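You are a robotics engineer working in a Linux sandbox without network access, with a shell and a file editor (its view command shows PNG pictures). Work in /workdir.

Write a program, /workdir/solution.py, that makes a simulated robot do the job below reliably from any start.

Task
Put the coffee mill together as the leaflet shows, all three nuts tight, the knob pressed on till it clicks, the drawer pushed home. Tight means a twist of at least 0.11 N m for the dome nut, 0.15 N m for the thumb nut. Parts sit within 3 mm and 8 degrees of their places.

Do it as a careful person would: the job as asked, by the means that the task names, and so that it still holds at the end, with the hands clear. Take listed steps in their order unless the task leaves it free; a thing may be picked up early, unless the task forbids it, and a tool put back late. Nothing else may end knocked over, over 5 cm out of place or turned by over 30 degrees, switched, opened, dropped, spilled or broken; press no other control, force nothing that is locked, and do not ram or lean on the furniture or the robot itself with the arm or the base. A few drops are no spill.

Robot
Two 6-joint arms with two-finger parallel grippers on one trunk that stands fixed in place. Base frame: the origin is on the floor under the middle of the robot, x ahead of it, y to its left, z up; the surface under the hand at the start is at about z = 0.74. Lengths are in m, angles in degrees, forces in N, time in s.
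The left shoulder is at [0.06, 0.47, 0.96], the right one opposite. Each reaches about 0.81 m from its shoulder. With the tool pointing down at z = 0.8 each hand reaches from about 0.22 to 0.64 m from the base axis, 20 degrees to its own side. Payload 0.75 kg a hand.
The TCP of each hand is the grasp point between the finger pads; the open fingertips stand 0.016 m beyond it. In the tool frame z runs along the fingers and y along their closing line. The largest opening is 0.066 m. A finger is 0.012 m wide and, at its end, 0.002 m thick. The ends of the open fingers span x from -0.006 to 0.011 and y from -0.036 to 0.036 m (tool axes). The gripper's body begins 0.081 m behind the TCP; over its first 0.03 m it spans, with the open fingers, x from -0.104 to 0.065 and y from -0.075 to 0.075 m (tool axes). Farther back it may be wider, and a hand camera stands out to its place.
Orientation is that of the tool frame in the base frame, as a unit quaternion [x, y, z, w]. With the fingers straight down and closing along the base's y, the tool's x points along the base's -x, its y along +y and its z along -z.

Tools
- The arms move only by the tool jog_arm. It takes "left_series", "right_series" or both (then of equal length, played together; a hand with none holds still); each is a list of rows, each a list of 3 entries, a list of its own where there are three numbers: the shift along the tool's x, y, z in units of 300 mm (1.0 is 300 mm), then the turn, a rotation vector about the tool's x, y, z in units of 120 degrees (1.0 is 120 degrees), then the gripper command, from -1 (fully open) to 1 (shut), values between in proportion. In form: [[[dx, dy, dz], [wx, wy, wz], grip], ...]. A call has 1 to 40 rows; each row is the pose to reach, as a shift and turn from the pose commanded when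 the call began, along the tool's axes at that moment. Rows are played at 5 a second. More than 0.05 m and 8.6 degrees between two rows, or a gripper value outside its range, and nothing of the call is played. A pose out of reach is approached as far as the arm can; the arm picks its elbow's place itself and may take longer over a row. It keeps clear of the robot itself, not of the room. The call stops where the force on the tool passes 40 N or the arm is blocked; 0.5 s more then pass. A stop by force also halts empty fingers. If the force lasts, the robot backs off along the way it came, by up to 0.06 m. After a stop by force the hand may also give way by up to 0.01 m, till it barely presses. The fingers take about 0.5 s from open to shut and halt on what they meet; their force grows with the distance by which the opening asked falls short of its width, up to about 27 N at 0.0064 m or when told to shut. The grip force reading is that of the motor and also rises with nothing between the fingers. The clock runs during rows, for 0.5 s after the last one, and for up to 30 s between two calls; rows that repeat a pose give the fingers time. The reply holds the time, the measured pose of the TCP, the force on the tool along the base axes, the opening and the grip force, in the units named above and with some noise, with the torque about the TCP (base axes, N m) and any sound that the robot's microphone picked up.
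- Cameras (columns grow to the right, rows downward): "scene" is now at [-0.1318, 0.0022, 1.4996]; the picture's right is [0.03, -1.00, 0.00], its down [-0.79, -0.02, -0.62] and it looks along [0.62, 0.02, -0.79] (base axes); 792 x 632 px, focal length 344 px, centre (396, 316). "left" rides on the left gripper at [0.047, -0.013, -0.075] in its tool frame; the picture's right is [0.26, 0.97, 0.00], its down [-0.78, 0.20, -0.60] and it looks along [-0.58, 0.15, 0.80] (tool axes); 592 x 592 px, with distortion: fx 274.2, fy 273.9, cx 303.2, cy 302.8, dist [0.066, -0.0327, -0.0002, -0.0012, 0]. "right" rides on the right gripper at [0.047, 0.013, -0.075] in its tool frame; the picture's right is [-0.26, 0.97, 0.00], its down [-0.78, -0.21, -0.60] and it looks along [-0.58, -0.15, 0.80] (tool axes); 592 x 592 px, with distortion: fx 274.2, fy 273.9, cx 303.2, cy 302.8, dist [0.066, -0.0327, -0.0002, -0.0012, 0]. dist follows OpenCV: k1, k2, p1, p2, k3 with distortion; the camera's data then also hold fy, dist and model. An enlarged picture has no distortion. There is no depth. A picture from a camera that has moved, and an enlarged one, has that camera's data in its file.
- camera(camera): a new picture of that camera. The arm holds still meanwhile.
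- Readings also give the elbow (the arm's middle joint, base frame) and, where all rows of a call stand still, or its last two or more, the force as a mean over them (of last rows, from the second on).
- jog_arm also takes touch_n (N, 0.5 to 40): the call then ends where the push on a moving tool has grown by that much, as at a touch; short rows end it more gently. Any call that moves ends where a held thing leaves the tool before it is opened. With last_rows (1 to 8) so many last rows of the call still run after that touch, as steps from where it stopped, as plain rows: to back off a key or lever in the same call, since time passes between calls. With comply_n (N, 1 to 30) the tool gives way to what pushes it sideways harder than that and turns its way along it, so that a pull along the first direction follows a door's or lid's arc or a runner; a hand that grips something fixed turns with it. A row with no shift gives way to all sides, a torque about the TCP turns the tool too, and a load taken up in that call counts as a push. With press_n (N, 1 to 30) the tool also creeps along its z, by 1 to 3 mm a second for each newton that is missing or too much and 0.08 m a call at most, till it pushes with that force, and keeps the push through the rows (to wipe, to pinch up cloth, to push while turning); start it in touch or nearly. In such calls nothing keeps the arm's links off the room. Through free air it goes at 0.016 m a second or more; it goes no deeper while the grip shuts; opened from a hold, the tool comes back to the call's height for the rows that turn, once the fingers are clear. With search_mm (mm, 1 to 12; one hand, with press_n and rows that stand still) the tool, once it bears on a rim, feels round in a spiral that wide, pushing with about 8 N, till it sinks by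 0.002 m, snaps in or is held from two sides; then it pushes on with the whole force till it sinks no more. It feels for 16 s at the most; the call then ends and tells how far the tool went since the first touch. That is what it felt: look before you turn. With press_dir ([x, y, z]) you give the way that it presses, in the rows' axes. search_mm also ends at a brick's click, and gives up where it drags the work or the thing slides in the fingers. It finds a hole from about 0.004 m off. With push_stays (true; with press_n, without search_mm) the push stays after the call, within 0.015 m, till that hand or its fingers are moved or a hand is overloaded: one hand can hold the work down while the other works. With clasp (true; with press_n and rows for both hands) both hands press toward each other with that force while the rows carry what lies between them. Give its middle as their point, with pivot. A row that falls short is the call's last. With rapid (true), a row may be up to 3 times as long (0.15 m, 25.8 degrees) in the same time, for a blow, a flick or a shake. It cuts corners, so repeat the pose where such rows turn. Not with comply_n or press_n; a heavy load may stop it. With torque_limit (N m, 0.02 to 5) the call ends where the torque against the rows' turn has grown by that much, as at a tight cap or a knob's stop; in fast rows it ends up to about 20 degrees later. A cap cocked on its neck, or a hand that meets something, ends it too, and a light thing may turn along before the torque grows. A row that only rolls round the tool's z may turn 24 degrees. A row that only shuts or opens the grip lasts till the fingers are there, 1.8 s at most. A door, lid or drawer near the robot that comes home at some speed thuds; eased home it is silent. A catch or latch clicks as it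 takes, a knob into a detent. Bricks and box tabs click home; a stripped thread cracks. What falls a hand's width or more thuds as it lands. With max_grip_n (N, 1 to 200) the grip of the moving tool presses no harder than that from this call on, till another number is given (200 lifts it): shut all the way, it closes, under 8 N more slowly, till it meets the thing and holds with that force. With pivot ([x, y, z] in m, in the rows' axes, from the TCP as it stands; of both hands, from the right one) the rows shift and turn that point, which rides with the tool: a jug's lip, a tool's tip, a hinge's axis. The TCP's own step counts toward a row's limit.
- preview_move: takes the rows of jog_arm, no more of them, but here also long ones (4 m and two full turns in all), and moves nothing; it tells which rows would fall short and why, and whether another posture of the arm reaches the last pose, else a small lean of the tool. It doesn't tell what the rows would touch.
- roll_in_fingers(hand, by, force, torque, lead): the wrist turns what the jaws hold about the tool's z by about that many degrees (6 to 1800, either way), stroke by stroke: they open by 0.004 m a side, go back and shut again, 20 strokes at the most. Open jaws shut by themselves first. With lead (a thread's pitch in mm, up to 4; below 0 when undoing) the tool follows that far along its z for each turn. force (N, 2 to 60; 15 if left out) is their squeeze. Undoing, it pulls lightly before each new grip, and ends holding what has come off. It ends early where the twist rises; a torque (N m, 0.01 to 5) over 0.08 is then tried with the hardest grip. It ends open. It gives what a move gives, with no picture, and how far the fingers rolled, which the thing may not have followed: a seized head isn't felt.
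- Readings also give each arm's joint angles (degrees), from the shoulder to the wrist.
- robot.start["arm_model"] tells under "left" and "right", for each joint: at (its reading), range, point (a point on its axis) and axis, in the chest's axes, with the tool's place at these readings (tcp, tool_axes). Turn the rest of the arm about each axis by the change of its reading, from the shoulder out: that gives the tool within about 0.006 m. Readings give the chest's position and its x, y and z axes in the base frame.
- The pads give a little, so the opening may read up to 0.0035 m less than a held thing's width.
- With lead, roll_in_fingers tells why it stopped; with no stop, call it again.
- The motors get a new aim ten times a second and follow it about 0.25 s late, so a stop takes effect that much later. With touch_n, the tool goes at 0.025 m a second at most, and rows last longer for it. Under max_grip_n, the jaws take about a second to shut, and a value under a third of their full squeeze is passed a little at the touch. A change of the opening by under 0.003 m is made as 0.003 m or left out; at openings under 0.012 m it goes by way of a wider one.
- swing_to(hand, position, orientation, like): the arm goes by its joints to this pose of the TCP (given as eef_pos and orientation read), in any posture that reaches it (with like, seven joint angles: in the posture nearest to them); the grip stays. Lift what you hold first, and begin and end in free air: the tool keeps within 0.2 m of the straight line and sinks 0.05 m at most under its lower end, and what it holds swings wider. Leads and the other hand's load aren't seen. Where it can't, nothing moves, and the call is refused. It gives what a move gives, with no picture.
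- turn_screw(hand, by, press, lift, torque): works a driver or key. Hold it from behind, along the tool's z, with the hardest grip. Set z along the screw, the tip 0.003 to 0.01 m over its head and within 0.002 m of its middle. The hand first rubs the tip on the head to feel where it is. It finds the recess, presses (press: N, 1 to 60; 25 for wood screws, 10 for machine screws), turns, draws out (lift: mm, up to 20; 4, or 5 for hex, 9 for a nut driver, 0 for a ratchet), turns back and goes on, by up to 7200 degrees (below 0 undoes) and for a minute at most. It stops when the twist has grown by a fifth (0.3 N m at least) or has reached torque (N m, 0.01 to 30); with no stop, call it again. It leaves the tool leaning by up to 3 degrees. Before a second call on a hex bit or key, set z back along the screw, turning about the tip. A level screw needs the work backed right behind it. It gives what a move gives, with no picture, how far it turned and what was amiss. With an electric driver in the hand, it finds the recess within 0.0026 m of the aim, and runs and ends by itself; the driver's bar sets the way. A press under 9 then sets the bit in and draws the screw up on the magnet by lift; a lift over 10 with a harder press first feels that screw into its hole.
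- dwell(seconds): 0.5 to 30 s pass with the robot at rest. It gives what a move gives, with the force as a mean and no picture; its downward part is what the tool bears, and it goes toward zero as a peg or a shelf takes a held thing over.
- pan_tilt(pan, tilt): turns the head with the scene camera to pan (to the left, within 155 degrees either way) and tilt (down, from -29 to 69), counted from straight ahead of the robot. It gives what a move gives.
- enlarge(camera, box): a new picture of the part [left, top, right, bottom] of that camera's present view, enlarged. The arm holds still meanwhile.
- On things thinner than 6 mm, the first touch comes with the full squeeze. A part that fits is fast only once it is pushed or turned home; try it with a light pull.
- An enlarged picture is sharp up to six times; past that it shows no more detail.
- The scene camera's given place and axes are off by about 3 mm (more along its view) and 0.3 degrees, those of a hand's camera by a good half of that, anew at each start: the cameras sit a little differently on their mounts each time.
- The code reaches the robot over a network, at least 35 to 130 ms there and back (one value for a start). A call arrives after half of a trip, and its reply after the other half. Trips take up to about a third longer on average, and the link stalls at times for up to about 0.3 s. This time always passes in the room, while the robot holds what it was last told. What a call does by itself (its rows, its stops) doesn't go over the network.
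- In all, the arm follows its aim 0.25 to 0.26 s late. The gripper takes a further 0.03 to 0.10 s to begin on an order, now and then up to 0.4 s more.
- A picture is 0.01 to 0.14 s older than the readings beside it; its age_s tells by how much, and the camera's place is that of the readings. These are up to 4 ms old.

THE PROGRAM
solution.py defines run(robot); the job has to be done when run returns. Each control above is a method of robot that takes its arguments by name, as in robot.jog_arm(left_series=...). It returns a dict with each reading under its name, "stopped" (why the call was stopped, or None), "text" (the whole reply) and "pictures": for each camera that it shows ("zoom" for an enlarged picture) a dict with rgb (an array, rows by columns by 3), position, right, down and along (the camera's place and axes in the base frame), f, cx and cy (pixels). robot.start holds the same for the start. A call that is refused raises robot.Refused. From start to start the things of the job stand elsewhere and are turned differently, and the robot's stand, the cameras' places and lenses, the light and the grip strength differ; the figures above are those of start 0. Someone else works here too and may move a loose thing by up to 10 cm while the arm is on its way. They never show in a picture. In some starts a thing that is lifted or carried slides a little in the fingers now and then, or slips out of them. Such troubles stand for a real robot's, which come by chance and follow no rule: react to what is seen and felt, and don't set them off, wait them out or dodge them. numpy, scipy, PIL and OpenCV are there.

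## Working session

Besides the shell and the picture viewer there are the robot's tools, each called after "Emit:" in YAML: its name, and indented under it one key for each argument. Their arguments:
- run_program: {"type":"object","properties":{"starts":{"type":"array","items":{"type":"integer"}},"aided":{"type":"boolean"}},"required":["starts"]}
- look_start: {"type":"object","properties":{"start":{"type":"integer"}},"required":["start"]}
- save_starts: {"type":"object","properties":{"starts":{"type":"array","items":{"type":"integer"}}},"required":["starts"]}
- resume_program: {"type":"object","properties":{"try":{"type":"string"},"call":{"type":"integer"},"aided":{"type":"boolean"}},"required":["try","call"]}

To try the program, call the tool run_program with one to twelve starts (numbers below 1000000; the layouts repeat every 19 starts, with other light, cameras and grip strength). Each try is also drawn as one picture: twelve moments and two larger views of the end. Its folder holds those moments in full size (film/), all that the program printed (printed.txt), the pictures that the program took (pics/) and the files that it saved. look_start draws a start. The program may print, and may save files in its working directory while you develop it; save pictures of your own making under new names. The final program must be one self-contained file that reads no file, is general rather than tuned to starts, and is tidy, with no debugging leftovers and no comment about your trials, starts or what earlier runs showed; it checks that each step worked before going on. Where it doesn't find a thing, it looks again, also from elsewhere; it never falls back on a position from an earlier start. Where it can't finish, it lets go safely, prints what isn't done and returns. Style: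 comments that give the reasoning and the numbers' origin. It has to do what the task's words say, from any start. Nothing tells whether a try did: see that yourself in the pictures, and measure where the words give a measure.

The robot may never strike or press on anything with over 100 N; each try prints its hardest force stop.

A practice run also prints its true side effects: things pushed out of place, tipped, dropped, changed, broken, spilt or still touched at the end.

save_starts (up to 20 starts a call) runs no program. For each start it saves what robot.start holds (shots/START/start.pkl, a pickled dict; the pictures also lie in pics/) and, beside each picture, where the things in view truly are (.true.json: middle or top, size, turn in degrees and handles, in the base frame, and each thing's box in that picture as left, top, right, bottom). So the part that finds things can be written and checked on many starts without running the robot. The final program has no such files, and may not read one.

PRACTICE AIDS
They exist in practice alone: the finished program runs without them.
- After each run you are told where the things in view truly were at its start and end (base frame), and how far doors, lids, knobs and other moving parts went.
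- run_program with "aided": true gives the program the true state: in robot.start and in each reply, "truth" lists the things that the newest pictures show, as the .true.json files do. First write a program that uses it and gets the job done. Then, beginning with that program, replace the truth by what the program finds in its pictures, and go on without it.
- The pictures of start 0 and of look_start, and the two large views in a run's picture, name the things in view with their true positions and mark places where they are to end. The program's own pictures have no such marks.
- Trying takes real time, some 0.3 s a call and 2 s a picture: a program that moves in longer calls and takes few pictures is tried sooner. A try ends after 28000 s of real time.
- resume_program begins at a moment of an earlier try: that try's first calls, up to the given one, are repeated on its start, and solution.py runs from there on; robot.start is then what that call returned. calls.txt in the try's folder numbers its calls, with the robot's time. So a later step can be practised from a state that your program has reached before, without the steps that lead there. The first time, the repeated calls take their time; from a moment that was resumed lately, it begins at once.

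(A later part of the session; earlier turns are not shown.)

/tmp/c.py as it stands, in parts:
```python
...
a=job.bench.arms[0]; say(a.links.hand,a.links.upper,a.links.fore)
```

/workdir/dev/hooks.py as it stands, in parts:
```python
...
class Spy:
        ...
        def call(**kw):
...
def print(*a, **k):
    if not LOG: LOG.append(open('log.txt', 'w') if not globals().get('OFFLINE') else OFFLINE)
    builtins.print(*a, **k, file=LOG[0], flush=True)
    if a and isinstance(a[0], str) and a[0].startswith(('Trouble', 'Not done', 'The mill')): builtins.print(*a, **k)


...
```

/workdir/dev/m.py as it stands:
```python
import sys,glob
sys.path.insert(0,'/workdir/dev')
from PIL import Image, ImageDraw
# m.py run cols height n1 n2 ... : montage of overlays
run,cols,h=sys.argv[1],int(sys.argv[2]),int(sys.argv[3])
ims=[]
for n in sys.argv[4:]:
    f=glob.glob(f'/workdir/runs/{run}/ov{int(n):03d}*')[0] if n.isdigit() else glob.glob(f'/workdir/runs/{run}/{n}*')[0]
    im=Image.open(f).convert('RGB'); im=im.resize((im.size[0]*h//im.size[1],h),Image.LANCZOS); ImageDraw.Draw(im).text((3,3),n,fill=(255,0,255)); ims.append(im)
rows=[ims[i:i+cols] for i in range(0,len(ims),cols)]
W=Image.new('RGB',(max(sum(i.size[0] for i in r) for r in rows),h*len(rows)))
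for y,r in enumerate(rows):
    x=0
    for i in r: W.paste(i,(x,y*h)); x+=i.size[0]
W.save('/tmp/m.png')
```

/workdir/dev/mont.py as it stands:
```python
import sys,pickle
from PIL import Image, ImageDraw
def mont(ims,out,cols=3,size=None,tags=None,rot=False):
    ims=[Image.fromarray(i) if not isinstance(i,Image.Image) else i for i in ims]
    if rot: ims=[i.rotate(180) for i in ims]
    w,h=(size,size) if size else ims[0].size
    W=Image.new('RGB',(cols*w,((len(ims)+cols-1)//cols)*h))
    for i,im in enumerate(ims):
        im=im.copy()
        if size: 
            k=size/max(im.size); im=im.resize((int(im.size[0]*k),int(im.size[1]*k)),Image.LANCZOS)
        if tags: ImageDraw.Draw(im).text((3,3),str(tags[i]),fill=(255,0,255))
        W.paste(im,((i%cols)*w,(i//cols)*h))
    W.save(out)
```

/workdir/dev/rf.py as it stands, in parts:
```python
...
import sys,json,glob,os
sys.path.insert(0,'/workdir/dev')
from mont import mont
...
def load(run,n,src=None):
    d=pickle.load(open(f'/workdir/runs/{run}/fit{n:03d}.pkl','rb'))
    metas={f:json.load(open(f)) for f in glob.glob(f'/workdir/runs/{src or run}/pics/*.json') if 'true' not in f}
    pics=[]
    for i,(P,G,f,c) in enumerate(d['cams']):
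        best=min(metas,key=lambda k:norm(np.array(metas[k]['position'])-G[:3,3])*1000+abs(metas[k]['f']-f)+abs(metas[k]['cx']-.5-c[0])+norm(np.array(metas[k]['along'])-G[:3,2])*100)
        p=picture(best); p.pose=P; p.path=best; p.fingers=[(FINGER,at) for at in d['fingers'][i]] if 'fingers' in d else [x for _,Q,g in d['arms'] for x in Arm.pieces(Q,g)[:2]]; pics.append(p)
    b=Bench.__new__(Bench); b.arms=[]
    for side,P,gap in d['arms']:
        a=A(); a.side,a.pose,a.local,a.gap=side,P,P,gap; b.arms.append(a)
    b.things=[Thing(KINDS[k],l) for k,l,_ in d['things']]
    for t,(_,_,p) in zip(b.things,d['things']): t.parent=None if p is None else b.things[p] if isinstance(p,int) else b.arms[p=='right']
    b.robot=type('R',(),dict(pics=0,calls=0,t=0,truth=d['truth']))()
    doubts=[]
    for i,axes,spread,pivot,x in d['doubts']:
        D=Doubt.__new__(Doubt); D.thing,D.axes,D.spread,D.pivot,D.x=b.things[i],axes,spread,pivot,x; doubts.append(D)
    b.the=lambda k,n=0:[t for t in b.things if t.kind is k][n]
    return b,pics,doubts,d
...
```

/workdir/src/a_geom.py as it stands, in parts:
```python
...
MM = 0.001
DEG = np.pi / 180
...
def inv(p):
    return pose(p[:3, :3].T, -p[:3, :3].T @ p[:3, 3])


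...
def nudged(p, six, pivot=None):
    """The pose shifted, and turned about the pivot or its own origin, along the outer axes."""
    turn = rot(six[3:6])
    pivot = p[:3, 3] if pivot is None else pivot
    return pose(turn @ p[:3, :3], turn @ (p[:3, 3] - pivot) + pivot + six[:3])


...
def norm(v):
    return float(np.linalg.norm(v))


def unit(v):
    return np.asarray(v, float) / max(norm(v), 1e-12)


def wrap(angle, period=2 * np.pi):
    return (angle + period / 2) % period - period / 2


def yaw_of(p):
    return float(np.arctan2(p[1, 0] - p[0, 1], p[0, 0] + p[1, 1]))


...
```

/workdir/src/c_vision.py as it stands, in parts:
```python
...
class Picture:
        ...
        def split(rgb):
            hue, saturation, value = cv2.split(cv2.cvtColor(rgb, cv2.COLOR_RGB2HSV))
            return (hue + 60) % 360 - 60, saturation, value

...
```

```bash
cd /workdir && for r in 050_start40 050_start53; do echo "#### $r"; grep -v "creep\|opening\|^height" runs/$r/log.txt | sed -n '/=== s05/,/=== s07/p' | cut -c1-105 | grep -v "^pick\|^gap\|^gate\|^left"; done
```

```text
#### 050_start40
=== s05 at call 283 t 347.4 cpu 56
plan thumb nut right 1.38 tilt 30 30
 fit 44 call 285 t 353.0: thumb nut [2.8 1.4 0.3] [0. 0. 0.] | thumb:0.98(341)
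 fit 45 call 288 t 355.6: thumb nut [ 0.4 -0.1 0.2] [-0.1 -0.  0. ] | thumb:0.89(348)
 fit 46 call 296 t 363.2: thumb nut [ 0.1 -0.1 0.4] [ 0.2 -0.1 -0. ] | thumb:0.84(279)
 fit 47 call 299 t 366.4: case [-0.2 -0.1 0.2] [0.2 0. 0.1]; cone burr [0. 0. 0.] [0.3 0.4 0. ]; thumb nu
 fit 48 call 305 t 371.7: case [-0. -0.2 -0.1] [ 0.1 -0. -0. ]; cone burr [ 0. 0. -0.] [-0.1 -0.  0. ]; t
 fit 49 call 318 t 382.3: case [0.4 0.2 0. ] [-0.4 0.2 0.1]; cone burr [ 0. 0. -0.] [-0.1 0.  0. ]; thumb
 fit 50 call 323 t 387.9: case [-0.  0.2 -0.1] [ 0.3 -0.1 0.3]; cone burr [0. 0. 0.] [ 0.1 -0.1 0. ]; thu
 fit 51 call 326 t 395.5: case [-0.3 1.1 -0.4] [-0.3 -0.2 -0.4]; cone burr [0. 0. 0.] [-0.1 0.2 0. ]; thu
hand [-0.3  0.4 -0.7] trim [0. 0. 0.]
turn 0.03 idle -0.07 20.0 [-2.1 -3.8 -0.3] 33 end -0.2
hand [-0.5  1.   1.4] trim [-0.6  0.3 -0.1]
turn 0.01 idle 0.02 20.0 [9.1 8.6 1.8] 33 end 0.4
hand [1.4 0.7 3.8] trim [-1.7  0.7  0.1]
turn 0.02 idle -0.01 20.0 [-15.  -18.4  -1.3] 32 end 2.8
 fit 52 call 344 t 445.1: case [ 3.9 -4.4 0.4] [-0.  0.1 -1.2]; cone burr [0. 0. 0.] [0. 0. 0.]; thumb nu
settle [ 3.6 -1.5  4.8]
hand [ 1.  -1.6  3. ] trim [-2.1  1.7  1.8]
turn 0.06 idle 0.03 19.8 [3.1 2.7 1.1] 33 end 2.2
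hand [ 2.9 -1.2  1.5] trim [-1.8  1.2  3.2]
turn 0.06 idle -0.02 20.0 [ 3.   2.8 -0.4] 33 end -0.6
hand [ 1.2 -0.5 -0. ] trim [-2.1  1.3  2.8]
turn 0.06 idle -0.06 20.0 [ 4.3  1.5 -0.1] 33 end 0.1
 fit 53 call 363 t 495.9: case [ 3.2 -1.8 -0.3] [-0.  0. -1.1]; cone burr [0. 0. 0.] [0. 0. 0.]; thumb nu
hand [ 2.5 -1.6  0.5] trim [-2.3  2.2  2.8]
turn 0.08 idle -0.0 20.0 [4.7 3.9 0.5] 33 end 0.4
hand [ 2.4 -0.7  1.5] trim [-2.4  1.7  3.1]
turn 0.06 idle 0.03 20.3 [-5.7 -9.2 -0.6] 33 end -0.2
hand [ 1.8 -1.2 -0.1] trim [-2.7  1.6  2.9]
   [371 jog_arm] stopped in row 36 (right hand): the torque grew by the amount asked; the commanded pose 
turn inf idle -0.02 16.1 [-11.8 -13.1  -1.9] 7 end -0.5
 fit 54 call 375 t 542.6: case [ 4. -5.4 -0.8] [ 0. -0.2 -0.4]; cone burr [ 0. 0. -0.] [-0.4 0.1 0. ]; th
Trouble: the case is not where it was seen.
  rated case 0.35 [400.5 -21.4] 0 136
  rated crank 0.72 [ 381.2 -172.6] 0 149
  rated drawer 0.54 [499.  303.2] 0 -117
  rated knob 0.5 [ 308.8 -295.7] 82 -49
  rated collar 0.82 [353.6 203.9] 0 0
  rated thumb nut 0.75 [309.2 143.4] 0 0
  rated bush 0.69 [428.1 284.4] 0 0
  rated dome nut 0.57 [ 427.4 -228.1] 0 0
  rated spring 0.56 [517.8 533.4] 0 0
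 fit 55 call 393 t 574.8: case [ 0.9 0. -1.4] [ 0.1 -0.2 -0.3]; cone burr [0. 0. 0.] [ 0.3 -0.1 0. ]; thu
 fit 56 call 396 t 581.5: case [ 0.6 -0.5 0.1] [-0.2 0.3 0.2]; cone burr [ 0. 0. -0.] [-0.2 -0.  0. ]; th
hand [-0.3  0.2 -0.9] trim [0. 0. 0.]
   [404 jog_arm] stopped in row 13 (right hand): the torque grew by the amount asked; the commanded pose 
turn inf idle -0.0 28.1 [-1.4 -0.8  0.9] 24 end 0.2
 fit 57 call 408 t 596.0: case [1.7 0.5 0.2] [-0.2 0.1 0.4]; cone burr [0. 0. 0.] [0. 0. 0.]; thumb nut [
hand [ 0.3 -0.1 -3.6] trim [0. 0. 0.]
turn 0.12 idle 0.01 20.0 [1.4 1.1 2.9] 13 end -3.5
settle [-1.7 -1.  -4.9]
hand [-0.3  0.5 -3.7] trim [0. 0. 0.]
   [415 jog_arm] stopped in row 10 (right hand): the torque grew by the amount asked; the commanded pose 
turn inf idle 0.0 19.5 [-12.7 -13.2  -0.3] 2 end -3.3
hand [-0.8  0.8 -3.8] trim [0. 0. 0.]
   [419 jog_arm] stopped in row 9 (right hand): the torque grew by the amount asked; the commanded pose i
turn inf idle -0.01 19.5 [-13.  -13.6  -2.5] 2 end -3.7
hand [-1.1  1.  -1.5] trim [0. 0. 0.]
   [423 jog_arm] stopped in row 11 (right hand): the torque grew by the amount asked; the commanded pose 
turn inf idle 0.02 19.5 [-13.8 -12.9  -4.5] -5 end -1.8
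hand [-0.8  1.  -0.9] trim [0. 0. 0.]
turn 0.11 idle -0.05 19.5 [7.9 4.  7.1] 13 end -0.8
hand [-0.9  0.4 -0.7] trim [0. 0. 0.]
   [430 jog_arm] stopped in row 10 (right hand): the torque grew by the amount asked; the commanded pose 
turn inf idle -0.08 19.5 [-12.5 -12.8  -1.6] 4 end -1.0
 fit 58 call 434 t 644.1: case [ 0.3 0.5 -0. ] [-0.3 0.3 0.5]; cone burr [0. 0. 0.1] [-0.4 0.6 0. ]; thum
=== s06 at call 437 t 649.3 cpu 84
plan thumb nut left 0.01 tilt 0 0
 fit 59 call 440 t 660.5: thumb nut [-2.7 -2.8 1.1] [-0.1 0.1 0. ] | thumb:0.96(277)
 fit 60 call 443 t 663.2: thumb nut [-0.3 0.1 0.2] [ 0. -0. 0.] | thumb:0.78(284)
 fit 61 call 452 t 671.6: thumb nut [-1.1 0.1 0.3] [ 0.1 -0.3 -0. ] | thumb:0.77(235)
 fit 62 call 455 t 675.2: case [-0.4 -1.6 2.3] [-0.1 0.3 0.2]; cone burr [-0. 0. 0.] [-0. -1.2 0. ]; thum
 fit 63 call 462 t 680.7: case [-0.3 0.  0.5] [-0.  0.3 -0.1]; cone burr [-0. 0. 0.] [-0. -0.6 0. ]; thum
 fit 64 call 477 t 693.0: case [-0.3 0.2 -0.1] [-0.1 0.1 -0.3]; cone burr [-0.  0.  0.1] [-0. -1. 0.]; th
 fit 65 call 482 t 698.1: case [0.3 0.2 0.4] [ 0. -0.2 0.2]; cone burr [ 0. -0. -0.] [0.2 0.7 0. ]; thumb
 fit 66 call 485 t 701.3: case [ 0.2 -0.2 -0.4] [ 0. -0.4 0.3]; cone burr [ 0. 0. -0.] [-0.  0.7 0. ]; th
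hand [ 0.4 -0.8  0.1] trim [0. 0. 0.]
turn 0.06 idle -0.01 20.0 [ 2.1 -2.5  1.2] 33 end 0.4
hand [-0.4 -0.1 -0.2] trim [-0.4 -0.3  0.2]
turn 0.07 idle 0.04 20.0 [-6.3 10.1  0. ] 32 end 0.4
hand [ 0.1 -0.5 -0.9] trim [-0.3 -0.9  0.5]
turn 0.01 idle 0.05 20.0 [ 2.7 -4.6  1.6] 32 end -0.8
 fit 67 call 504 t 751.5: case [-0.8 0.6 0.1] [ 0.3 -0.1 -0.2]; cone burr [0. 0. 0.] [0. 0. 0.]; thumb nu
hand [-0.8  0.4  1.1] trim [-0.4 -0.3 -0. ]
turn 0.07 idle 0.06 19.8 [1.  0.8 0.1] 32 end 1.1
hand [ 0.5 -0.4  0.1] trim [-0.9 -1.1  0.6]
turn -0.01 idle -0.03 20.0 [-1.3  1.6  0.2] 32 end -0.5
hand [-0.1  1.   0.3] trim [-1.1 -0.6  0.3]
turn 0.08 idle 0.02 19.8 [-4.3  9.3  0. ] 33 end 0.7
 fit 68 call 515 t 797.8: case [-0.3 0.2 0.2] [-0.3 -0.5 -0.3]; cone burr [0. 0. 0.] [0. 0. 0.]; thumb nu
hand [0.4 0.8 4. ] trim [-1.  -1.1  0.7]
turn 0.08 idle 0.01 20.0 [-5.   8.4  0. ] 32 end 2.8
hand [ 0.9 -0.4  0.9] trim [-1.3 -1.9  2.4]
   [520 jog_arm] stopped in row 28 (left hand): the torque grew by the amount asked; the commanded pose i
turn inf idle -0.0 19.8 [  6.2 -10.1   6.3] 6 end 0.4
 fit 69 call 524 t 829.0: case [-0.4 -0.1 0. ] [-0.2 0.3 -0.1]; cone burr [-0. -0. 0.] [ 0.4 -0.8 0. ]; t
hand [0.3 0.1 1.2] trim [-1.3 -1.9  2.4]
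   [526 jog_arm] stopped in row 13 (left hand): the torque grew by the amount asked; the commanded pose i
turn inf idle -0.01 19.5 [  8.8 -12.8   7.1] 9 end 0.9
hand [0.8 0.4 0.3] trim [-1.3 -1.9  2.4]
turn 0.29 idle 0.0 19.5 [-1.9  3.7  0.5] 13 end -0.0
hand [ 0.3 -0.1 -0.2] trim [-1.3 -1.9  2.4]
   [533 jog_arm] stopped in row 7 (left hand): the torque grew by the amount asked; the commanded pose is
turn inf idle 0.05 19.5 [  8.9 -12.8   7.2] 3 end -0.2
hand [ 0.6  0.4 -0.4] trim [-1.3 -1.9  2.4]
turn 0.25 idle 0.01 19.5 [-9.8 14.  -1. ] 13 end -0.3
 fit 70 call 540 t 860.3: case [-0.2 -0.  0.3] [ 0.1 -0.1 0.2]; cone burr [-0. 0. 0.] [-0. -0.3 0. ]; thu
=== s07 at call 543 t 865.6 cpu 99
#### 050_start53
=== s05 at call 206 t 240.3 cpu 49
relay thumb nut left [530.  -0. 740.] 0 5.6
 fit 33 call 209 t 264.7: thumb nut [0.8 3.4 0.1] [ 0.1 -0.  0. ] | thumb:0.88(350)
 fit 34 call 211 t 266.1: thumb nut [-0.4 -0.  0.2] [-0.1 0.  0. ] | thumb:0.83(346)
 fit 35 call 221 t 274.6: thumb nut [-0.8 0.1 0. ] [ 0. -0.1 -0. ] | thumb:0.82(266)
 fit 36 call 223 t 277.9: thumb nut [ 0.1 -0.  0.1] [-0.  0.2 0. ] | thumb:0.80(267)
down 3.8542899945205322
plan thumb nut right 3.0 tilt 30 30
 fit 37 call 239 t 298.8: thumb nut [ 3.4 -1.5 1.4] [ 0. -0. 0.] | thumb:0.97(343)
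 fit 38 call 241 t 300.4: thumb nut [ 0.1 -0.4 0.1] [ 0.1 -0.  0. ] | thumb:0.91(348)
 fit 39 call 252 t 309.8: thumb nut [ 0.4 -0.2 -0.4] [ 0. -0.1 0. ] | thumb:0.78(254)
 fit 40 call 255 t 312.8: case [1.2 0.3 0.4] [0.3 0.1 0.3]; cone burr [-0. 0. 0.] [-0. -0. 0.]; thumb nut
 fit 41 call 261 t 317.4: case [ 0.1 0. -0.4] [-0.1 0.1 0.1]; cone burr [-0. 0. -0.] [-0. -0.1 0. ]; thum
 fit 42 call 276 t 328.8: case [ 0.3 -0.2 0.1] [-0.1 0.2 -0.1]; cone burr [ 0. 0. -0.] [-4.1 3.5 0. ]; th
 fit 43 call 299 t 347.0: case [ 0.7 -0.2 -0.3] [-0.2 -0.2 -0.2]; cone burr [ 0. 0. -0.] [-1.2 1.1 0. ]; 
 fit 44 call 304 t 351.5: case [-0.1 0.3 0.6] [ 0.2 -0.3 0.2]; cone burr [-0. -0. 0.] [ 4.9 -4.6 0. ]; th
 fit 45 call 307 t 358.6: case [-1.4 0.5 -1.1] [-0.2 0.  0. ]; cone burr [-0. -0. -0.] [ 0.8 -0.3 0. ]; t
hand [0.2 0.1 2. ] trim [0. 0. 0.]
turn 0.07 idle 0.0 19.8 [-6.9 -7.6  0.6] 32 end 2.0
hand [0.  1.  0.7] trim [0.1 0.4 1.2]
turn 0.01 idle 0.03 20.1 [2.8 2.3 2.2] 33 end -0.8
hand [-1.1 -0.7 -1.2] trim [-0.5  0.2  0.7]
turn 0.01 idle -0.07 19.8 [-7.4 -9.9  0.4] 32 end 0.4
 fit 46 call 325 t 409.0: case [2.3 0.2 0.7] [0.1 0. 0.4]; cone burr [0. 0. 0.] [0. 0. 0.]; thumb nut [-0
hand [ 1.1  0.3 -0.8] trim [-1.2 -0.3  1. ]
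turn 0.07 idle -0.03 19.6 [3.3 4.  2.5] 33 end -0.4
hand [ 0.4  0.1 -2.7] trim [-0.5  0.   0.7]
turn -0.02 idle -0.0 20.0 [9.  9.4 8. ] 32 end -1.9
hand [ 0.4  0.  -2.3] trim [-0.3  0.2 -0.4]
turn 0.06 idle -0.01 19.7 [-10.5 -11.8  -0.3] 32 end -1.2
 fit 47 call 336 t 450.5: case [ 0.9 0.5 -0.4] [0.1 0. 0.7]; cone burr [0. 0. 0.] [0. 0. 0.]; thumb nut [
hand [ 0.8  0.2 -2.5] trim [-0.3  0.  -1.2]
turn 0.07 idle -0.02 19.8 [-5.8 -6.5  0.8] 33 end -2.2
hand [-0.8 -1.  -1.7] trim [-0.3  0.1 -2.4]
turn 0.04 idle 0.02 19.6 [-2.  -2.7  1.3] 33 end -1.1
hand [-0.7 -0.6  0.1] trim [-0.7 -0.3 -3.1]
   [344 jog_arm] stopped in row 19 (right hand): the torque grew by the amount asked; the commanded pose 
turn inf idle -0.05 18.1 [-0.1 -1.2  0.4] -26 end 0.6
 fit 48 call 348 t 491.3: case [0.4 0.3 0.1] [ 0. -0.2 0. ]; cone burr [0. 0. 0.] [0.1 0.3 0. ]; thumb nu
hand [-1.8  1.   0.6] trim [-0.7 -0.3 -3.1]
   [350 jog_arm] stopped in row 10 (right hand): the torque grew by the amount asked; the commanded pose 
turn inf idle 0.01 19.4 [-5.8 -6.3 -2.1] 4 end 0.6
hand [-0.8  0.3  1.5] trim [-0.7 -0.3 -3.1]
   [354 jog_arm] stopped in row 10 (right hand): the torque grew by the amount asked; the commanded pose 
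turn inf idle -0.01 19.4 [-4.8 -6.1 -1.1] 3 end 1.4
hand [-0.1  0.3  1.6] trim [-0.7 -0.3 -3.1]
   [358 jog_arm] stopped in row 4 (right hand): the torque grew by the amount asked; the commanded pose i
turn inf idle 0.04 19.8 [10.1 12.4  4.8] 12 end 1.7
hand [-0.2 -0.2  1.8] trim [-0.7 -0.3 -3.1]
   [362 jog_arm] stopped in row 10 (right hand): the torque grew by the amount asked; the commanded pose 
turn inf idle -0.02 19.5 [-4.4 -6.4 -0.2] 4 end 1.6
 fit 49 call 366 t 518.6: case [ 1.3 1. -0.7] [-0.2 0.1 0.5]; cone burr [0. 0. 0.] [-0.5 0.4 0. ]; thumb 
=== s06 at call 369 t 523.8 cpu 82
plan thumb nut left 0.28 tilt 0 0
 fit 50 call 372 t 533.7: thumb nut [-4. -1.7 -1.9] [-0.3 -0.  0. ] | thumb:0.91(272)
 fit 51 call 375 t 536.0: thumb nut [0.2 0.1 0.2] [-0.2 0.1 0. ] | thumb:0.74(284)
 fit 52 call 383 t 542.9: thumb nut [-0.4 0.  0.1] [ 0.8 -0.2 -0. ] | thumb:0.73(233)
 fit 53 call 386 t 547.6: case [-0.7 -1. -0.1] [0.1 0. 0.1]; cone burr [-0. -0. 0.] [ 0.7 -0.3 0. ]; thum
 fit 54 call 393 t 553.3: case [-0.1 -0.  0.3] [-0. -0.1 -0. ]; cone burr [-0. -0. 0.] [ 0.1 -0.2 0. ]; t
 fit 55 call 404 t 562.2: case [-0.  0.3 0.2] [-0. 0. -0.]; cone burr [-0. -0. 0.] [ 0. -0.5 0. ]; thumb 
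 fit 56 call 409 t 567.2: case [ 0.1 0. -0. ] [-0.1 -0. -0. ]; cone burr [ 0. 0. -0.] [-0.2 0.1 0. ]; thu
 fit 57 call 412 t 571.2: case [-0.6 0.  0.2] [-0.3 0.2 0.2]; cone burr [ 0. 0. -0.] [-0.3 0.5 0. ]; thum
hand [-0.6  0.7 -0.4] trim [0. 0. 0.]
turn -0.03 idle -0.07 19.8 [ 3.9 -6.8  2.7] 32 end 0.4
hand [-0.8 -0.  -1.1] trim [-0.4 -0.1  0.2]
turn 0.03 idle -0.02 19.8 [ 2.6 -4.5  3.8] 32 end -0.7
hand [-0.4  0.5 -1.4] trim [-0.8 -0.1 -0.2]
turn -0.03 idle -0.01 20.0 [ 1.7 -0.9  1. ] 32 end -0.0
 fit 58 call 431 t 625.8: case [0.5 0.9 0.1] [ 0.2 -0.1 -0.3]; cone burr [0. 0. 0.] [0. 0. 0.]; thumb nut
hand [ 0.6  0.3 -0.4] trim [-0.9 -0.3 -0.2]
turn 0.05 idle 0.03 19.8 [-3.6  5.5  0.3] 32 end -0.1
hand [ 0.4  0.2 -0.6] trim [-0.6  0.2 -0.3]
turn 0.1 idle -0.05 19.7 [-0.6 -0.2  1.3] 32 end 0.4
hand [ 0.2  0.4 -0.2] trim [-0.4  0.6 -0. ]
turn 0.12 idle 0.02 20.1 [-5.7  8.7 -0.4] 33 end 0.6
 fit 59 call 442 t 673.2: case [-0.4 1.  0. ] [ 0. -0.1 -0.4]; cone burr [0. 0. 0.] [0. 0. 0.]; thumb nut
hand [-0.3  0.9 -0.7] trim [-0.2  0.6  0.3]
turn 0.04 idle 0.02 19.7 [ 6.5 -9.8  5.9] 32 end 0.2
hand [-0.2 -0.7 -0.5] trim [-0.4  0.6  0.4]
   [447 jog_arm] stopped in row 28 (left hand): the torque grew by the amount asked; the commanded pose i
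turn inf idle 0.02 19.2 [ 2.  -4.   1.9] 14 end -0.3
 fit 60 call 451 t 702.5: case [-0.3 1.4 -0.1] [-0.1 0.2 -0.7]; cone burr [-0. -0. -0.] [ 0.3 -0.3 0. ]; 
hand [ 0.7 -0.4  0.9] trim [-0.4  0.6  0.4]
   [453 jog_arm] stopped in row 11 (left hand): the torque grew by the amount asked; the commanded pose i
turn inf idle 0.03 19.4 [-2.5  3.8  0.9] 6 end 0.8
hand [ 0.6 -0.9  1. ] trim [-0.4  0.6  0.4]
   [457 jog_arm] stopped in row 11 (left hand): the torque grew by the amount asked; the commanded pose i
turn inf idle -0.08 19.4 [-5.3  9.1  0.8] 6 end 0.9
hand [-0.2 -1.   0.5] trim [-0.4  0.6  0.4]
   [461 jog_arm] stopped in row 7 (left hand): the torque grew by the amount asked; the commanded pose is
turn inf idle 0.01 19.2 [ 4.5 -6.7  3.5] 3 end 0.7
hand [ 0.8 -1.9  1.7] trim [-0.4  0.6  0.4]
   [465 jog_arm] stopped in row 7 (left hand): the torque grew by the amount asked; the commanded pose is
turn inf idle -0.05 19.1 [ 2.5 -3.3  3.9] -4 end 1.9
 fit 61 call 469 t 731.7: case [ 0.2 0.1 -0.1] [-0.3 0.2 -0.5]; cone burr [-0. 0. 0.] [-0.2 -0.5 0. ]; th
=== s07 at call 472 t 736.7 cpu 100
```

```bash
cd /workdir && python dev/m.py 050_start54 2 420 40 41 43 44 45 46; head -c 1500 runs/050_start54/log.txt | grep calib; grep calib runs/050_start*/log.txt; grep "slide" runs/050_start*/log.txt
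```

```text
calib [ 0.1 -0.3 -0.1  0.6 -1.5  0.8  0.   0.   0.   0.  -0.  -0. ] [ 6.1 -2.7] [ 0.1 -0.1 -0.1  0.1  0.2 -0.1]
calib [-0.  -0.  -0.2  1.1 -1.7 -0.4 -0.   0.  -0.  -0.   0.  -0. ] [ 8.3 -4.6] [ 0.9 -0.3  0.3 -0.5  1.6  0.3]
calib [-0.1 -0.1 -0.2  1.5 -1.8 -0.6  0.  -0.  -0.  -0.  -0.  -0. ] [ 6.9 -6.1] [-1.  -0.9 -0.9  0.5 -0.6  0.3]
calib [-0.2 -0.1 -0.2  1.5 -1.7 -0.6 -0.5 -0.1  0.  -0.1  0.3  2.5] [ 7.1 -5.2] [-0.1  0.2 -0.  -0.4 -0.2 -0.1]
runs/050_start40/log.txt:calib [ 0.1  0.3  0.2 -2.3  1.4 -1.2 -0.   0.  -0.   0.  -0.  -0. ] [-2.2  4.4] [-0.   0.1  0.1 -0.2  0.  -0. ]
runs/050_start40/log.txt:calib [ 0.1  0.2 -0.1 -2.3  2.2 -1.  -0.   0.   0.   0.   0.  -0. ] [-3.3  6.1] [ 0.6 -0.4 -0.4 -0.5 -0.4 -0.4]
runs/050_start40/log.txt:calib [ 0.1  0.2 -0.1 -2.6  2.2 -0.6  0.   0.   0.   0.  -0.  -0. ] [-3.2  6.5] [-0.2 -0.1  0.  -1.9 -0.4  0.1]
runs/050_start40/log.txt:calib [-0.1  0.3 -0.1 -2.6  2.2 -0.5  0.2 -0.   0.   1.5 -1.7  5.1] [-1.4  8. ] [ 0.2 -0.   0.  -0.1  0.4  0.3]
runs/050_start40/log.txt:calib [-0.1  0.3 -0.1 -2.6  2.2 -0.6  0.4 -0.  -0.1  1.  -1.5  5.7] [-1.4  8.1] [ 0.3  0.9 -0.4  0.5  0.2  0.1]
runs/050_start40/log.txt:calib [-0.1  0.3 -0.1 -2.6  2.2 -0.6  0.4  0.  -0.1  1.  -1.6  5.6] [-1.   8.4] [ 0.2 -0.3  0.3  0.2  0.3  0.3]
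runs/050_start43/log.txt:calib [ 0.   0.  -0.  -1.4 -0.3 -2.4 -0.   0.   0.   0.  -0.   0. ] [-2.3 -0.2] [-0.  -0.   0.   0.  -0.1  0.1]
runs/050_start43/log.txt:calib [ 0.1 -0.1 -0.1 -1.8 -0.1 -1.6 -0.   0.  -0.   0.  -0.  -0. ] [-3.   0.7] [-0.2 -0.4 -0.1 -0.  -0.5  0. ]
runs/050_start43/log.txt:calib [ 0.1 -0.1 -0.  -1.9 -0.1 -1.4  0.   0.  -0.  -0.   0.  -0. ] [-2.8  1.1] [ 0.1  0.1  0.3 -0.3 -0.  -0.2]
runs/050_start43/log.txt:calib [ 0.4 -0.1  0.  -1.9 -0.1 -1.5 -0.3  0.  -0.   0.2  0.7 -1. ] [-4.9 -0.9] [-0.2 -0.  -0.   0.1 -0.5 -0.2]
runs/050_start43/log.txt:calib [ 0.5 -0.1  0.  -1.9 -0.1 -1.6 -0.2  0.1 -0.2  0.1  1.  -0.8] [-5.3 -1.2] [ 0.4  0.2  0.3 -0.1 -0.4 -0.4]
runs/050_start43/log.txt:calib [ 0.6 -0.1  0.  -1.9 -0.1 -1.6 -0.2 -0.  -0.2  0.1  1.2 -0.7] [-6.1 -2. ] [-0.3  0.  -1.   0.2 -1.7 -0.1]
runs/050_start53/log.txt:calib [-0.1  0.1  0.  -2.1  2.1  1.6  0.   0.  -0.  -0.   0.  -0. ] [-3.6  3.1] [-0.1  0.1  0.  -0.3 -0.1 -0.1]
runs/050_start53/log.txt:calib [ 0.   0.  -0.  -2.8  2.5  2.6 -0.   0.  -0.  -0.   0.   0. ] [-4.1  4.9] [-0.3 -0.4 -0.3 -0.2 -0.4 -0.1]
runs/050_start53/log.txt:calib [ 0.1  0.   0.  -2.9  2.5  2.8  0.   0.   0.   0.  -0.   0. ] [-4.1  5.7] [ 0.1  0.4  0.6 -0.4 -0.2 -0.4]
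runs/050_start53/log.txt:calib [ 0.1  0.   0.  -2.9  2.5  2.9 -0.1 -0.1 -0.1  1.1  0.6  2.4] [-4.8  5. ] [-0.  -0.1 -0.1  0.3 -0.2  0.1]
runs/050_start53/log.txt:calib [ 0.1  0.   0.  -2.9  2.5  2.9 -0.  -0.1 -0.1  1.1  0.6  2.5] [-4.7  5.2] [-0.2  0.2 -0.1 -0.2  0.  -0. ]
runs/050_start53/log.txt:calib [ 0.3  0.  -0.  -2.9  2.5  2.9  0.1 -0.2 -0.2  0.8  0.8  2.7] [-5.5  4.2] [-0.5 -0.6 -0.1  0.5  0.2  0.4]
runs/050_start54/log.txt:calib [ 0.1 -0.3 -0.1  0.6 -1.5  0.8  0.   0.   0.   0.  -0.  -0. ] [ 6.1 -2.7] [ 0.1 -0.1 -0.1  0.1  0.2 -0.1]
runs/050_start54/log.txt:calib [-0.  -0.  -0.2  1.1 -1.7 -0.4 -0.   0.  -0.  -0.   0.  -0. ] [ 8.3 -4.6] [ 0.9 -0.3  0.3 -0.5  1.6  0.3]
runs/050_start54/log.txt:calib [-0.1 -0.1 -0.2  1.5 -1.8 -0.6  0.  -0.  -0.  -0.  -0.  -0. ] [ 6.9 -6.1] [-1.  -0.9 -0.9  0.5 -0.6  0.3]
runs/050_start54/log.txt:calib [-0.2 -0.1 -0.2  1.5 -1.7 -0.6 -0.5 -0.1  0.  -0.1  0.3  2.5] [ 7.1 -5.2] [-0.1  0.2 -0.  -0.4 -0.2 -0.1]
runs/050_start54/log.txt:calib [-0.1 -0.1 -0.2  1.5 -1.7 -0.5 -0.7 -0.2  0.1  0.5  0.5  2. ] [ 6.3 -5.9] [-0.2 -0.1 -0.4 -0.1 -0.7  0.1]
runs/050_start54/log.txt:calib [-0.2 -0.1 -0.2  1.5 -1.7 -0.5 -0.8 -0.1  0.1  0.7  0.3  1.7] [ 7.1 -5.3] [ 0.7 -0.7 -0.2  0.1 -1.7 -0.1]
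runs/050_start40/log.txt:slide left [360. -30. 740.] 150.0 ['hopper', 'crank', 'collar']
runs/050_start43/log.txt:slide left [340.  30. 740.] 45.0 ['knob', 'thumb nut', 'thumb nut']
runs/050_start43/log.txt:slide left [340.  30. 740.] 44.99999999999999 ['knob', 'thumb nut', 'thumb nut']
runs/050_start43/log.txt:slide right [340.  30. 740.] 45.0 []
runs/050_start53/log.txt:slide left [360.   0. 740.] 135.0 []
runs/050_start54/log.txt:slide right [360. -30. 740.] 150.0 []
```

View /tmp/m.png

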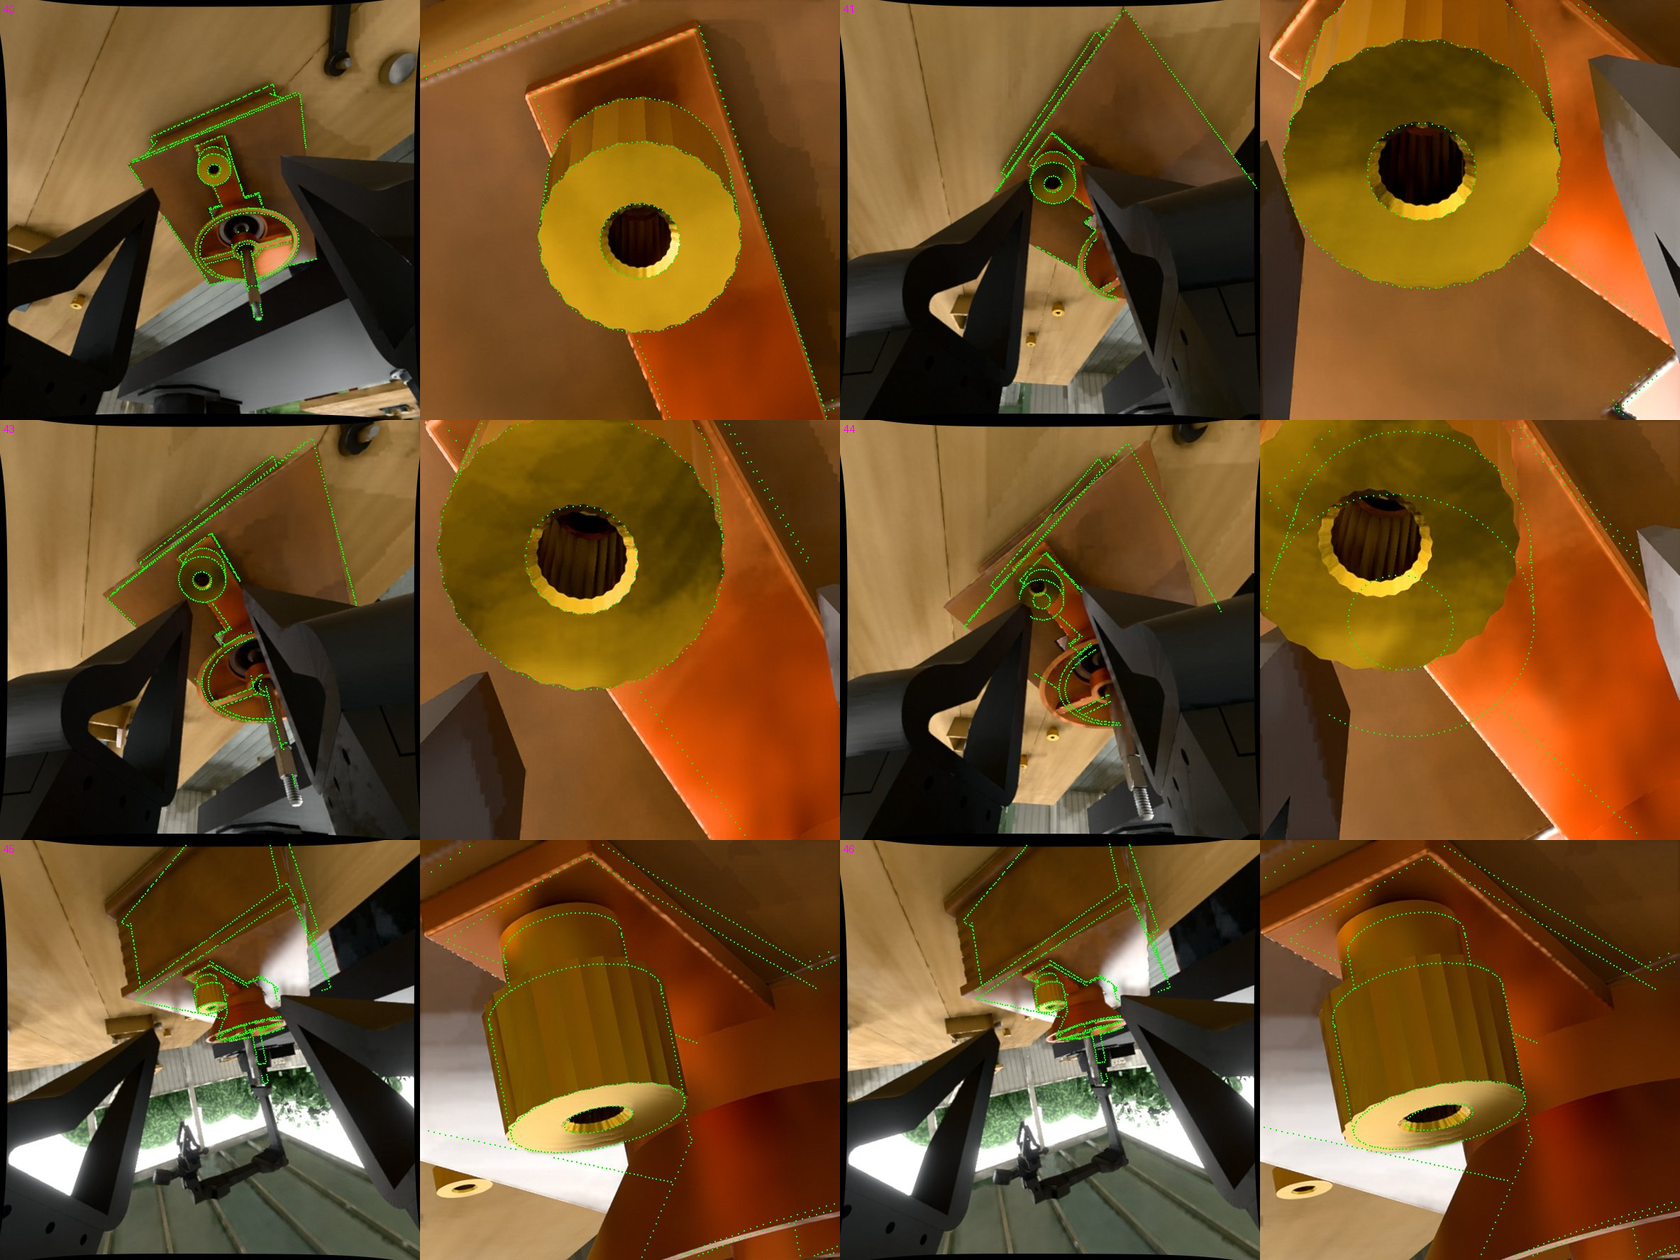

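```bash
cd /workdir && cat > dev/drift.py <<'E'
import sys,glob,pickle,re,numpy as np
sys.path.insert(0,'/workdir/dev')
from rf import *
def casepose(run,n):
    d=pickle.load(open(f'{run}/fit{n:03d}.pkl','rb'))
    i=[k for k,_,_ in d['things']].index('case'); L=d['things'][i][1]
    if d['things'][i][2] is not None: return None,d
    for j,axes,spread,pivot,x in d['doubts']:
        if j==i: L=nudged(L,x@axes,pivot)
    return L,d
for run in sorted(glob.glob('/workdir/runs/0[345]*_start*')):
    try: log=open(run+'/log.txt').read().split('\n')
    except: continue
    if not any(l.startswith('turn ') for l in log): continue
    print('##',run.split('/')[-1],[l for l in log if l.startswith('slide')][-1:])
    last=None;turns=0;out=[]
    for l in log:
        if l.startswith('turn '): turns+=1
        if l.startswith('=== '):
            if last is not None: print('   ',l.split()[1],(last[:2,3]/MM).round(),round(yaw_of(last)/DEG),' '.join(out))
            out=[]
        m=re.match(r' fit (\d+) call.*?: case \[',l)
        if m:
            L,d=casepose(run,int(m.group(1)))
            if L is None: continue
            if turns>=2 and last is not None:
                s,P,g=min(d['arms'],key=lambda a:a[1][2,3]); sh=np.array([.06,.47 if s=='left' else -.47])
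                nut=inv(L)@P[:,3]; dv=((L@nut)-(last@nut))[:2]/MM; r=unit(P[:2,3]-sh); w=np.array([-r[1],r[0]])
                if norm(nut[:2])>.04:
                    out.append(f"{s[0]}:x{dv@unit(nut[0]*L[:2,0]):.1f}/y{dv@L[:2,1]*np.sign(nut[0]):.1f}")
                    if len(out)==1: out[0]=f"[closing-radial {wrap(np.arctan2(L[1,1],L[0,1])-np.arctan2(r[1],r[0]),np.pi)/DEG:.0f} r{norm(P[:2,3]-sh)/MM:.0f}] "+out[0]
                else: out.append(f"{s[0]}:{norm(dv):.1f}")
            last=L;turns=0
E
python dev/drift.py 2>&1 | grep -v "s0[1345] \|s0[89]\|s10\|s14\|s13" | cut -c1-200; grep -v "creep\|opening\|^height" runs/050_start40/log.txt | sed -n '/^slide/,/=== s02/p' | cut -c1-150 | tail -12
```

```text
pick collar left miss [ 0.1 -0.3  0.4] [-0.  -0.1  0.1]
gap 0.0307 0.0314
 fit 17 call 96 t 141.8: collar [-0.8 0.2 -0.9] [-0.1 1.8 -0. ] | collar:0.82(222)
 fit 18 call 98 t 145.5: collar [ 0.1 0. -0.1] [ 0. -0. -0.] | collar:0.84(222)
down 3.9710750525149274
 fit 19 call 110 t 159.6: case [-0.5 -0.6 0.9] [-0.3 0.  0. ] | case:0.98(372)
 fit 20 call 113 t 162.2: case [ 0. -0.1 0.1] [-0.1 0. -0.1] | case:0.96(312)
pick case left miss [ 0.1  0.4 -0.3] [ 0.1  0.2 -0. ]
gap 0.0424 0.0424
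 fit 21 call 122 t 173.6: case [0. 0.2 0. ] [ 0.6 0.2 -0.5] | case:1.00(246)
 fit 22 call 126 t 177.9: case [-0.5 0.4 2.7] [-0.5 0.3 -0. ] | case:0.99(359)
=== s02 at call 126 t 177.9 cpu 35
```

```bash
cd /workdir && python dev/drift.py 2>&1 | cut -c1-220 | tail -60; ls runs | tail -40 | tr '\n' ' '
```

```text
034_start29 034_start30 034_start31 035_start0 035_start2 035_start3 035_start8 036_start4 036_start5 036_start6 036_start7 037_start1 037_start3 037_start5 037_start6 038_start1 038_start10 038_start5 038_start6 039_start17 040_start1 040_start10 040_start17 040_start18 041_start1 041_start10 041_start17 041_start18 042_start1 043_start1 044_start1 045_start1 046_start1 047_start1 048_start1 049_start1 050_start40 050_start43 050_start53 050_start54 
```

```bash
cd /workdir && cat dev/rf.py | head -20; sed -i 's/^from rf import \*/from rf import *\nprint=__import__("builtins").print/' dev/drift.py; python dev/drift.py 2>&1 | grep -v "s0[1349] \|s08\|s10\|s14\|s13" | cut -c1-220 | tail -70
```

```text
"""offline refit: from rf import *; b,pics,doubts,d=load('020_start1',13); show(b,pics,'/tmp/a.png')"""
import sys,json,glob,os
sys.path.insert(0,'/workdir/dev')
from mont import mont
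from PIL import Image
exec(''.join(open(f).read() for f in sorted(glob.glob('/workdir/src/*.py')))+open('/workdir/dev/hooks.py').read())
os.makedirs('/tmp/rf',exist_ok=True); os.chdir('/tmp/rf')
def picture(path):
    d=json.load(open(path)); d['rgb']=np.array(Image.open(path[:-5]+'.png').convert('RGB')); return Picture(d)
class A:
    parent=None; pieces=staticmethod(Arm.pieces)
def load(run,n,src=None):
    d=pickle.load(open(f'/workdir/runs/{run}/fit{n:03d}.pkl','rb'))
    metas={f:json.load(open(f)) for f in glob.glob(f'/workdir/runs/{src or run}/pics/*.json') if 'true' not in f}
    pics=[]
    for i,(P,G,f,c) in enumerate(d['cams']):
        best=min(metas,key=lambda k:norm(np.array(metas[k]['position'])-G[:3,3])*1000+abs(metas[k]['f']-f)+abs(metas[k]['cx']-.5-c[0])+norm(np.array(metas[k]['along'])-G[:3,2])*100)
        p=picture(best); p.pose=P; p.path=best; p.fingers=[(FINGER,at) for at in d['fingers'][i]] if 'fingers' in d else [x for _,Q,g in d['arms'] for x in Arm.pieces(Q,g)[:2]]; pics.append(p)
    b=Bench.__new__(Bench); b.arms=[]
    for side,P,gap in d['arms']:
    s05 [370. -26.] 142 
    s06 [386. -27.] 142 [closing-radial 5 r547] r:x1.1/y1.9 r:x0.8/y1.4 r:x1.5/y0.5 r:x0.9/y1.9 r:x0.8/y2.6 r:x8.8/y-2.5 r:x-0.5/y1.8
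    s07 [386. -25.] 141 [closing-radial -68 r530] l:x0.8/y-0.1 l:x1.3/y-1.7 l:x1.2/y-1.2 l:x-0.1/y-0.7
    s11 [385. -25.] 140 
    dome_on [385. -25.] 140 
    s12 [384. -25.] 140 [closing-radial -79 r554] l:x0.2/y-2.1 l:x0.1/y0.0 l:x-0.2/y0.0 l:x-0.2/y-0.2
## 040_start17 ["slide left [360.  30. 740.] 135.0 ['knob', 'crank']"]
    s02 [366.  29.] 139 
    s05 [364.  28.] 139 
    s06 [371.  30.] 141 [closing-radial -1 r581] r:x2.1/y1.1 r:x1.2/y1.1 r:x1.1/y-0.6 r:x0.9/y2.4
    s07 [371.  33.] 139 [closing-radial -73 r472] l:x0.6/y-0.8 l:x1.3/y-1.6 l:x1.3/y-2.4 l:x0.5/y-0.2
## 040_start18 ["slide left [420. 120. 740.] 165.0 ['thumb nut']"]
    s02 [428. 121.] 166 
    s05 [426. 120.] 166 
    s06 [429. 121.] 167 [closing-radial -64 r567] l:x-0.4/y0.8 l:x0.4/y-0.2 l:x-0.4/y0.3 l:x-0.0/y1.0 l:x-0.0/y0.7 l:x0.3/y0.0 l:x0.0/y-0.1 l:x0.1/y0.3 l:x0.2/y0.9 l:x0.2/y0.1 l:x0.0/y-0.0 l:x1.0/y0.3 l:x0.5/y1.0 l:x0.2/
    s07 [431. 121.] 168 [closing-radial -55 r448] l:x-0.3/y0.8 l:x0.4/y1.3 l:x-0.4/y0.8 l:x0.2/y-0.1
## 041_start1 ['slide left [360.  30. 740.] 29.999999999999996 []']
    s02 [367.  32.] 38 
    s05 [365.  32.] 37 
    s06 [366.  30.] 38 [closing-radial 66 r522] r:x0.2/y-0.2 r:x0.2/y0.5 r:x0.1/y1.2 r:x-0.2/y-0.1
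    s07 [376.  33.] 36 [closing-radial -5 r538] l:x3.1/y-1.3 l:x1.6/y-1.7 l:x1.7/y-1.6 l:x1.0/y-1.6
    s11 [375.  32.] 36 
    dome_on [374.  32.] 35 
    s12 [375.  34.] 36 [closing-radial 74 r584] r:x-0.9/y-1.0 r:x0.7/y0.8 r:x-0.5/y-0.7 r:x0.6/y0.3 r:x-0.8/y-0.5
## 041_start10 ['slide left [360. -30. 740.] 150.0 []']
    s02 [376. -26.] 157 
    s05 [375. -25.] 156 
    s06 [381. -20.] 158 [closing-radial 19 r569] r:x1.4/y1.6 r:x0.5/y1.4 r:x0.5/y1.9 r:x1.9/y0.6
    s07 [379. -21.] 158 [closing-radial -50 r533] l:x1.3/y0.4 l:x1.0/y-1.3 l:x1.0/y-0.2 l:x-0.2/y-0.2
    s11 [378. -21.] 157 
    dome_on [378. -21.] 157 
    s12 [378. -21.] 157 [closing-radial -62 r553] l:x0.9/y2.2 l:x-0.5/y0.1 l:x0.3/y-0.0 l:x0.8/y0.5
## 041_start17 ["slide left [360.  30. 740.] 135.0 ['knob', 'crank']"]
    s02 [367.  28.] 140 
    s05 [366.  27.] 140 
    s06 [372.  29.] 141 [closing-radial -1 r581] r:x3.9/y-0.4 r:x0.6/y1.2 r:x0.1/y1.2 r:x0.9/y1.7
    s07 [372.  32.] 139 [closing-radial -73 r474] l:x0.4/y-1.8 l:x1.4/y-2.0 l:x1.8/y-1.2 l:x0.2/y-1.2
    s11 [372.  33.] 139 
    dome_on [370.  33.] 139 
    s12 [372.  33.] 139 [closing-radial -3 r571] r:x0.3/y0.2 r:x0.2/y-0.1 r:x0.4/y2.2 r:x-0.7/y-1.3
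## 041_start18 ["slide left [420. 120. 740.] 180.0 ['crank', 'thumb nut']"]
    s02 [427. 122.] -180 
    s05 [426. 121.] -179 
    s06 [427. 123.] -178 [closing-radial -50 r555] l:x0.9/y1.8 l:x0.9/y1.8 l:x1.5/y1.2 l:x-0.1/y0.0
    s07 [429. 124.] -178 [closing-radial -40 r455] l:x0.4/y0.6 l:x0.1/y0.9 l:x-0.5/y1.3 l:x-0.3/y-0.0
    s11 [426. 122.] -178 
    dome_on [428. 122.] -178 
    s12 [429. 124.] -179 [closing-radial 39 r658] r:x-4.5/y1.4 r:x-0.2/y0.3 r:x0.3/y-0.3 r:x1.7/y0.9 r:x-0.2/y0.1
## 049_start1 []
## 050_start40 ["slide left [360. -30. 740.] 150.0 ['hopper', 'crank', 'collar']"]
    s02 [378. -18.] 153 
    s05 [379. -17.] 153 
    s06 [402. -13.] 137 [closing-radial 13 r569] r:x5.7/y-3.4 r:x3.8/y-1.2 r:x6.1/y-3.1 r:x-0.1/y1.4
    s07 [401. -14.] 136 [closing-radial -77 r524] l:x1.0/y-0.0 l:x0.6/y-0.2 l:x0.2/y0.1 l:x0.1/y0.4
    s11 [401. -13.] 137 
    dome_on [401. -12.] 136 
    dome_on [401. -13.] 136 
    dome_on [401. -13.] 136 
    dome_on [401. -13.] 136 
## 050_start53 ['slide left [360.   0. 740.] 135.0 []']
    s02 [361.  -1.] 132 
    s05 [360.  -2.] 132 
    s06 [366.   1.] 134 [closing-radial -8 r545] r:x1.4/y2.3 r:x0.3/y1.8 r:x0.0/y0.5 r:x0.1/y2.3
    s07 [364.   2.] 132 [closing-radial -78 r491] l:x0.2/y-1.2 l:x1.0/y-0.8 l:x1.2/y-1.7 l:x-0.1/y-0.9
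    s11 [365.   3.] 132 
    dome_on [365.   3.] 132 
    s12 [365.   4.] 132 [closing-radial -8 r553] r:x0.0/y0.8 r:x-0.1/y0.4 r:x0.3/y-0.1 r:x-0.2/y1.1 r:x0.1/y-0.4
## 050_start54 ['slide right [360. -30. 740.] 150.0 []']
    s02 [363. -30.] 153 
    s05 [362. -29.] 153 
```

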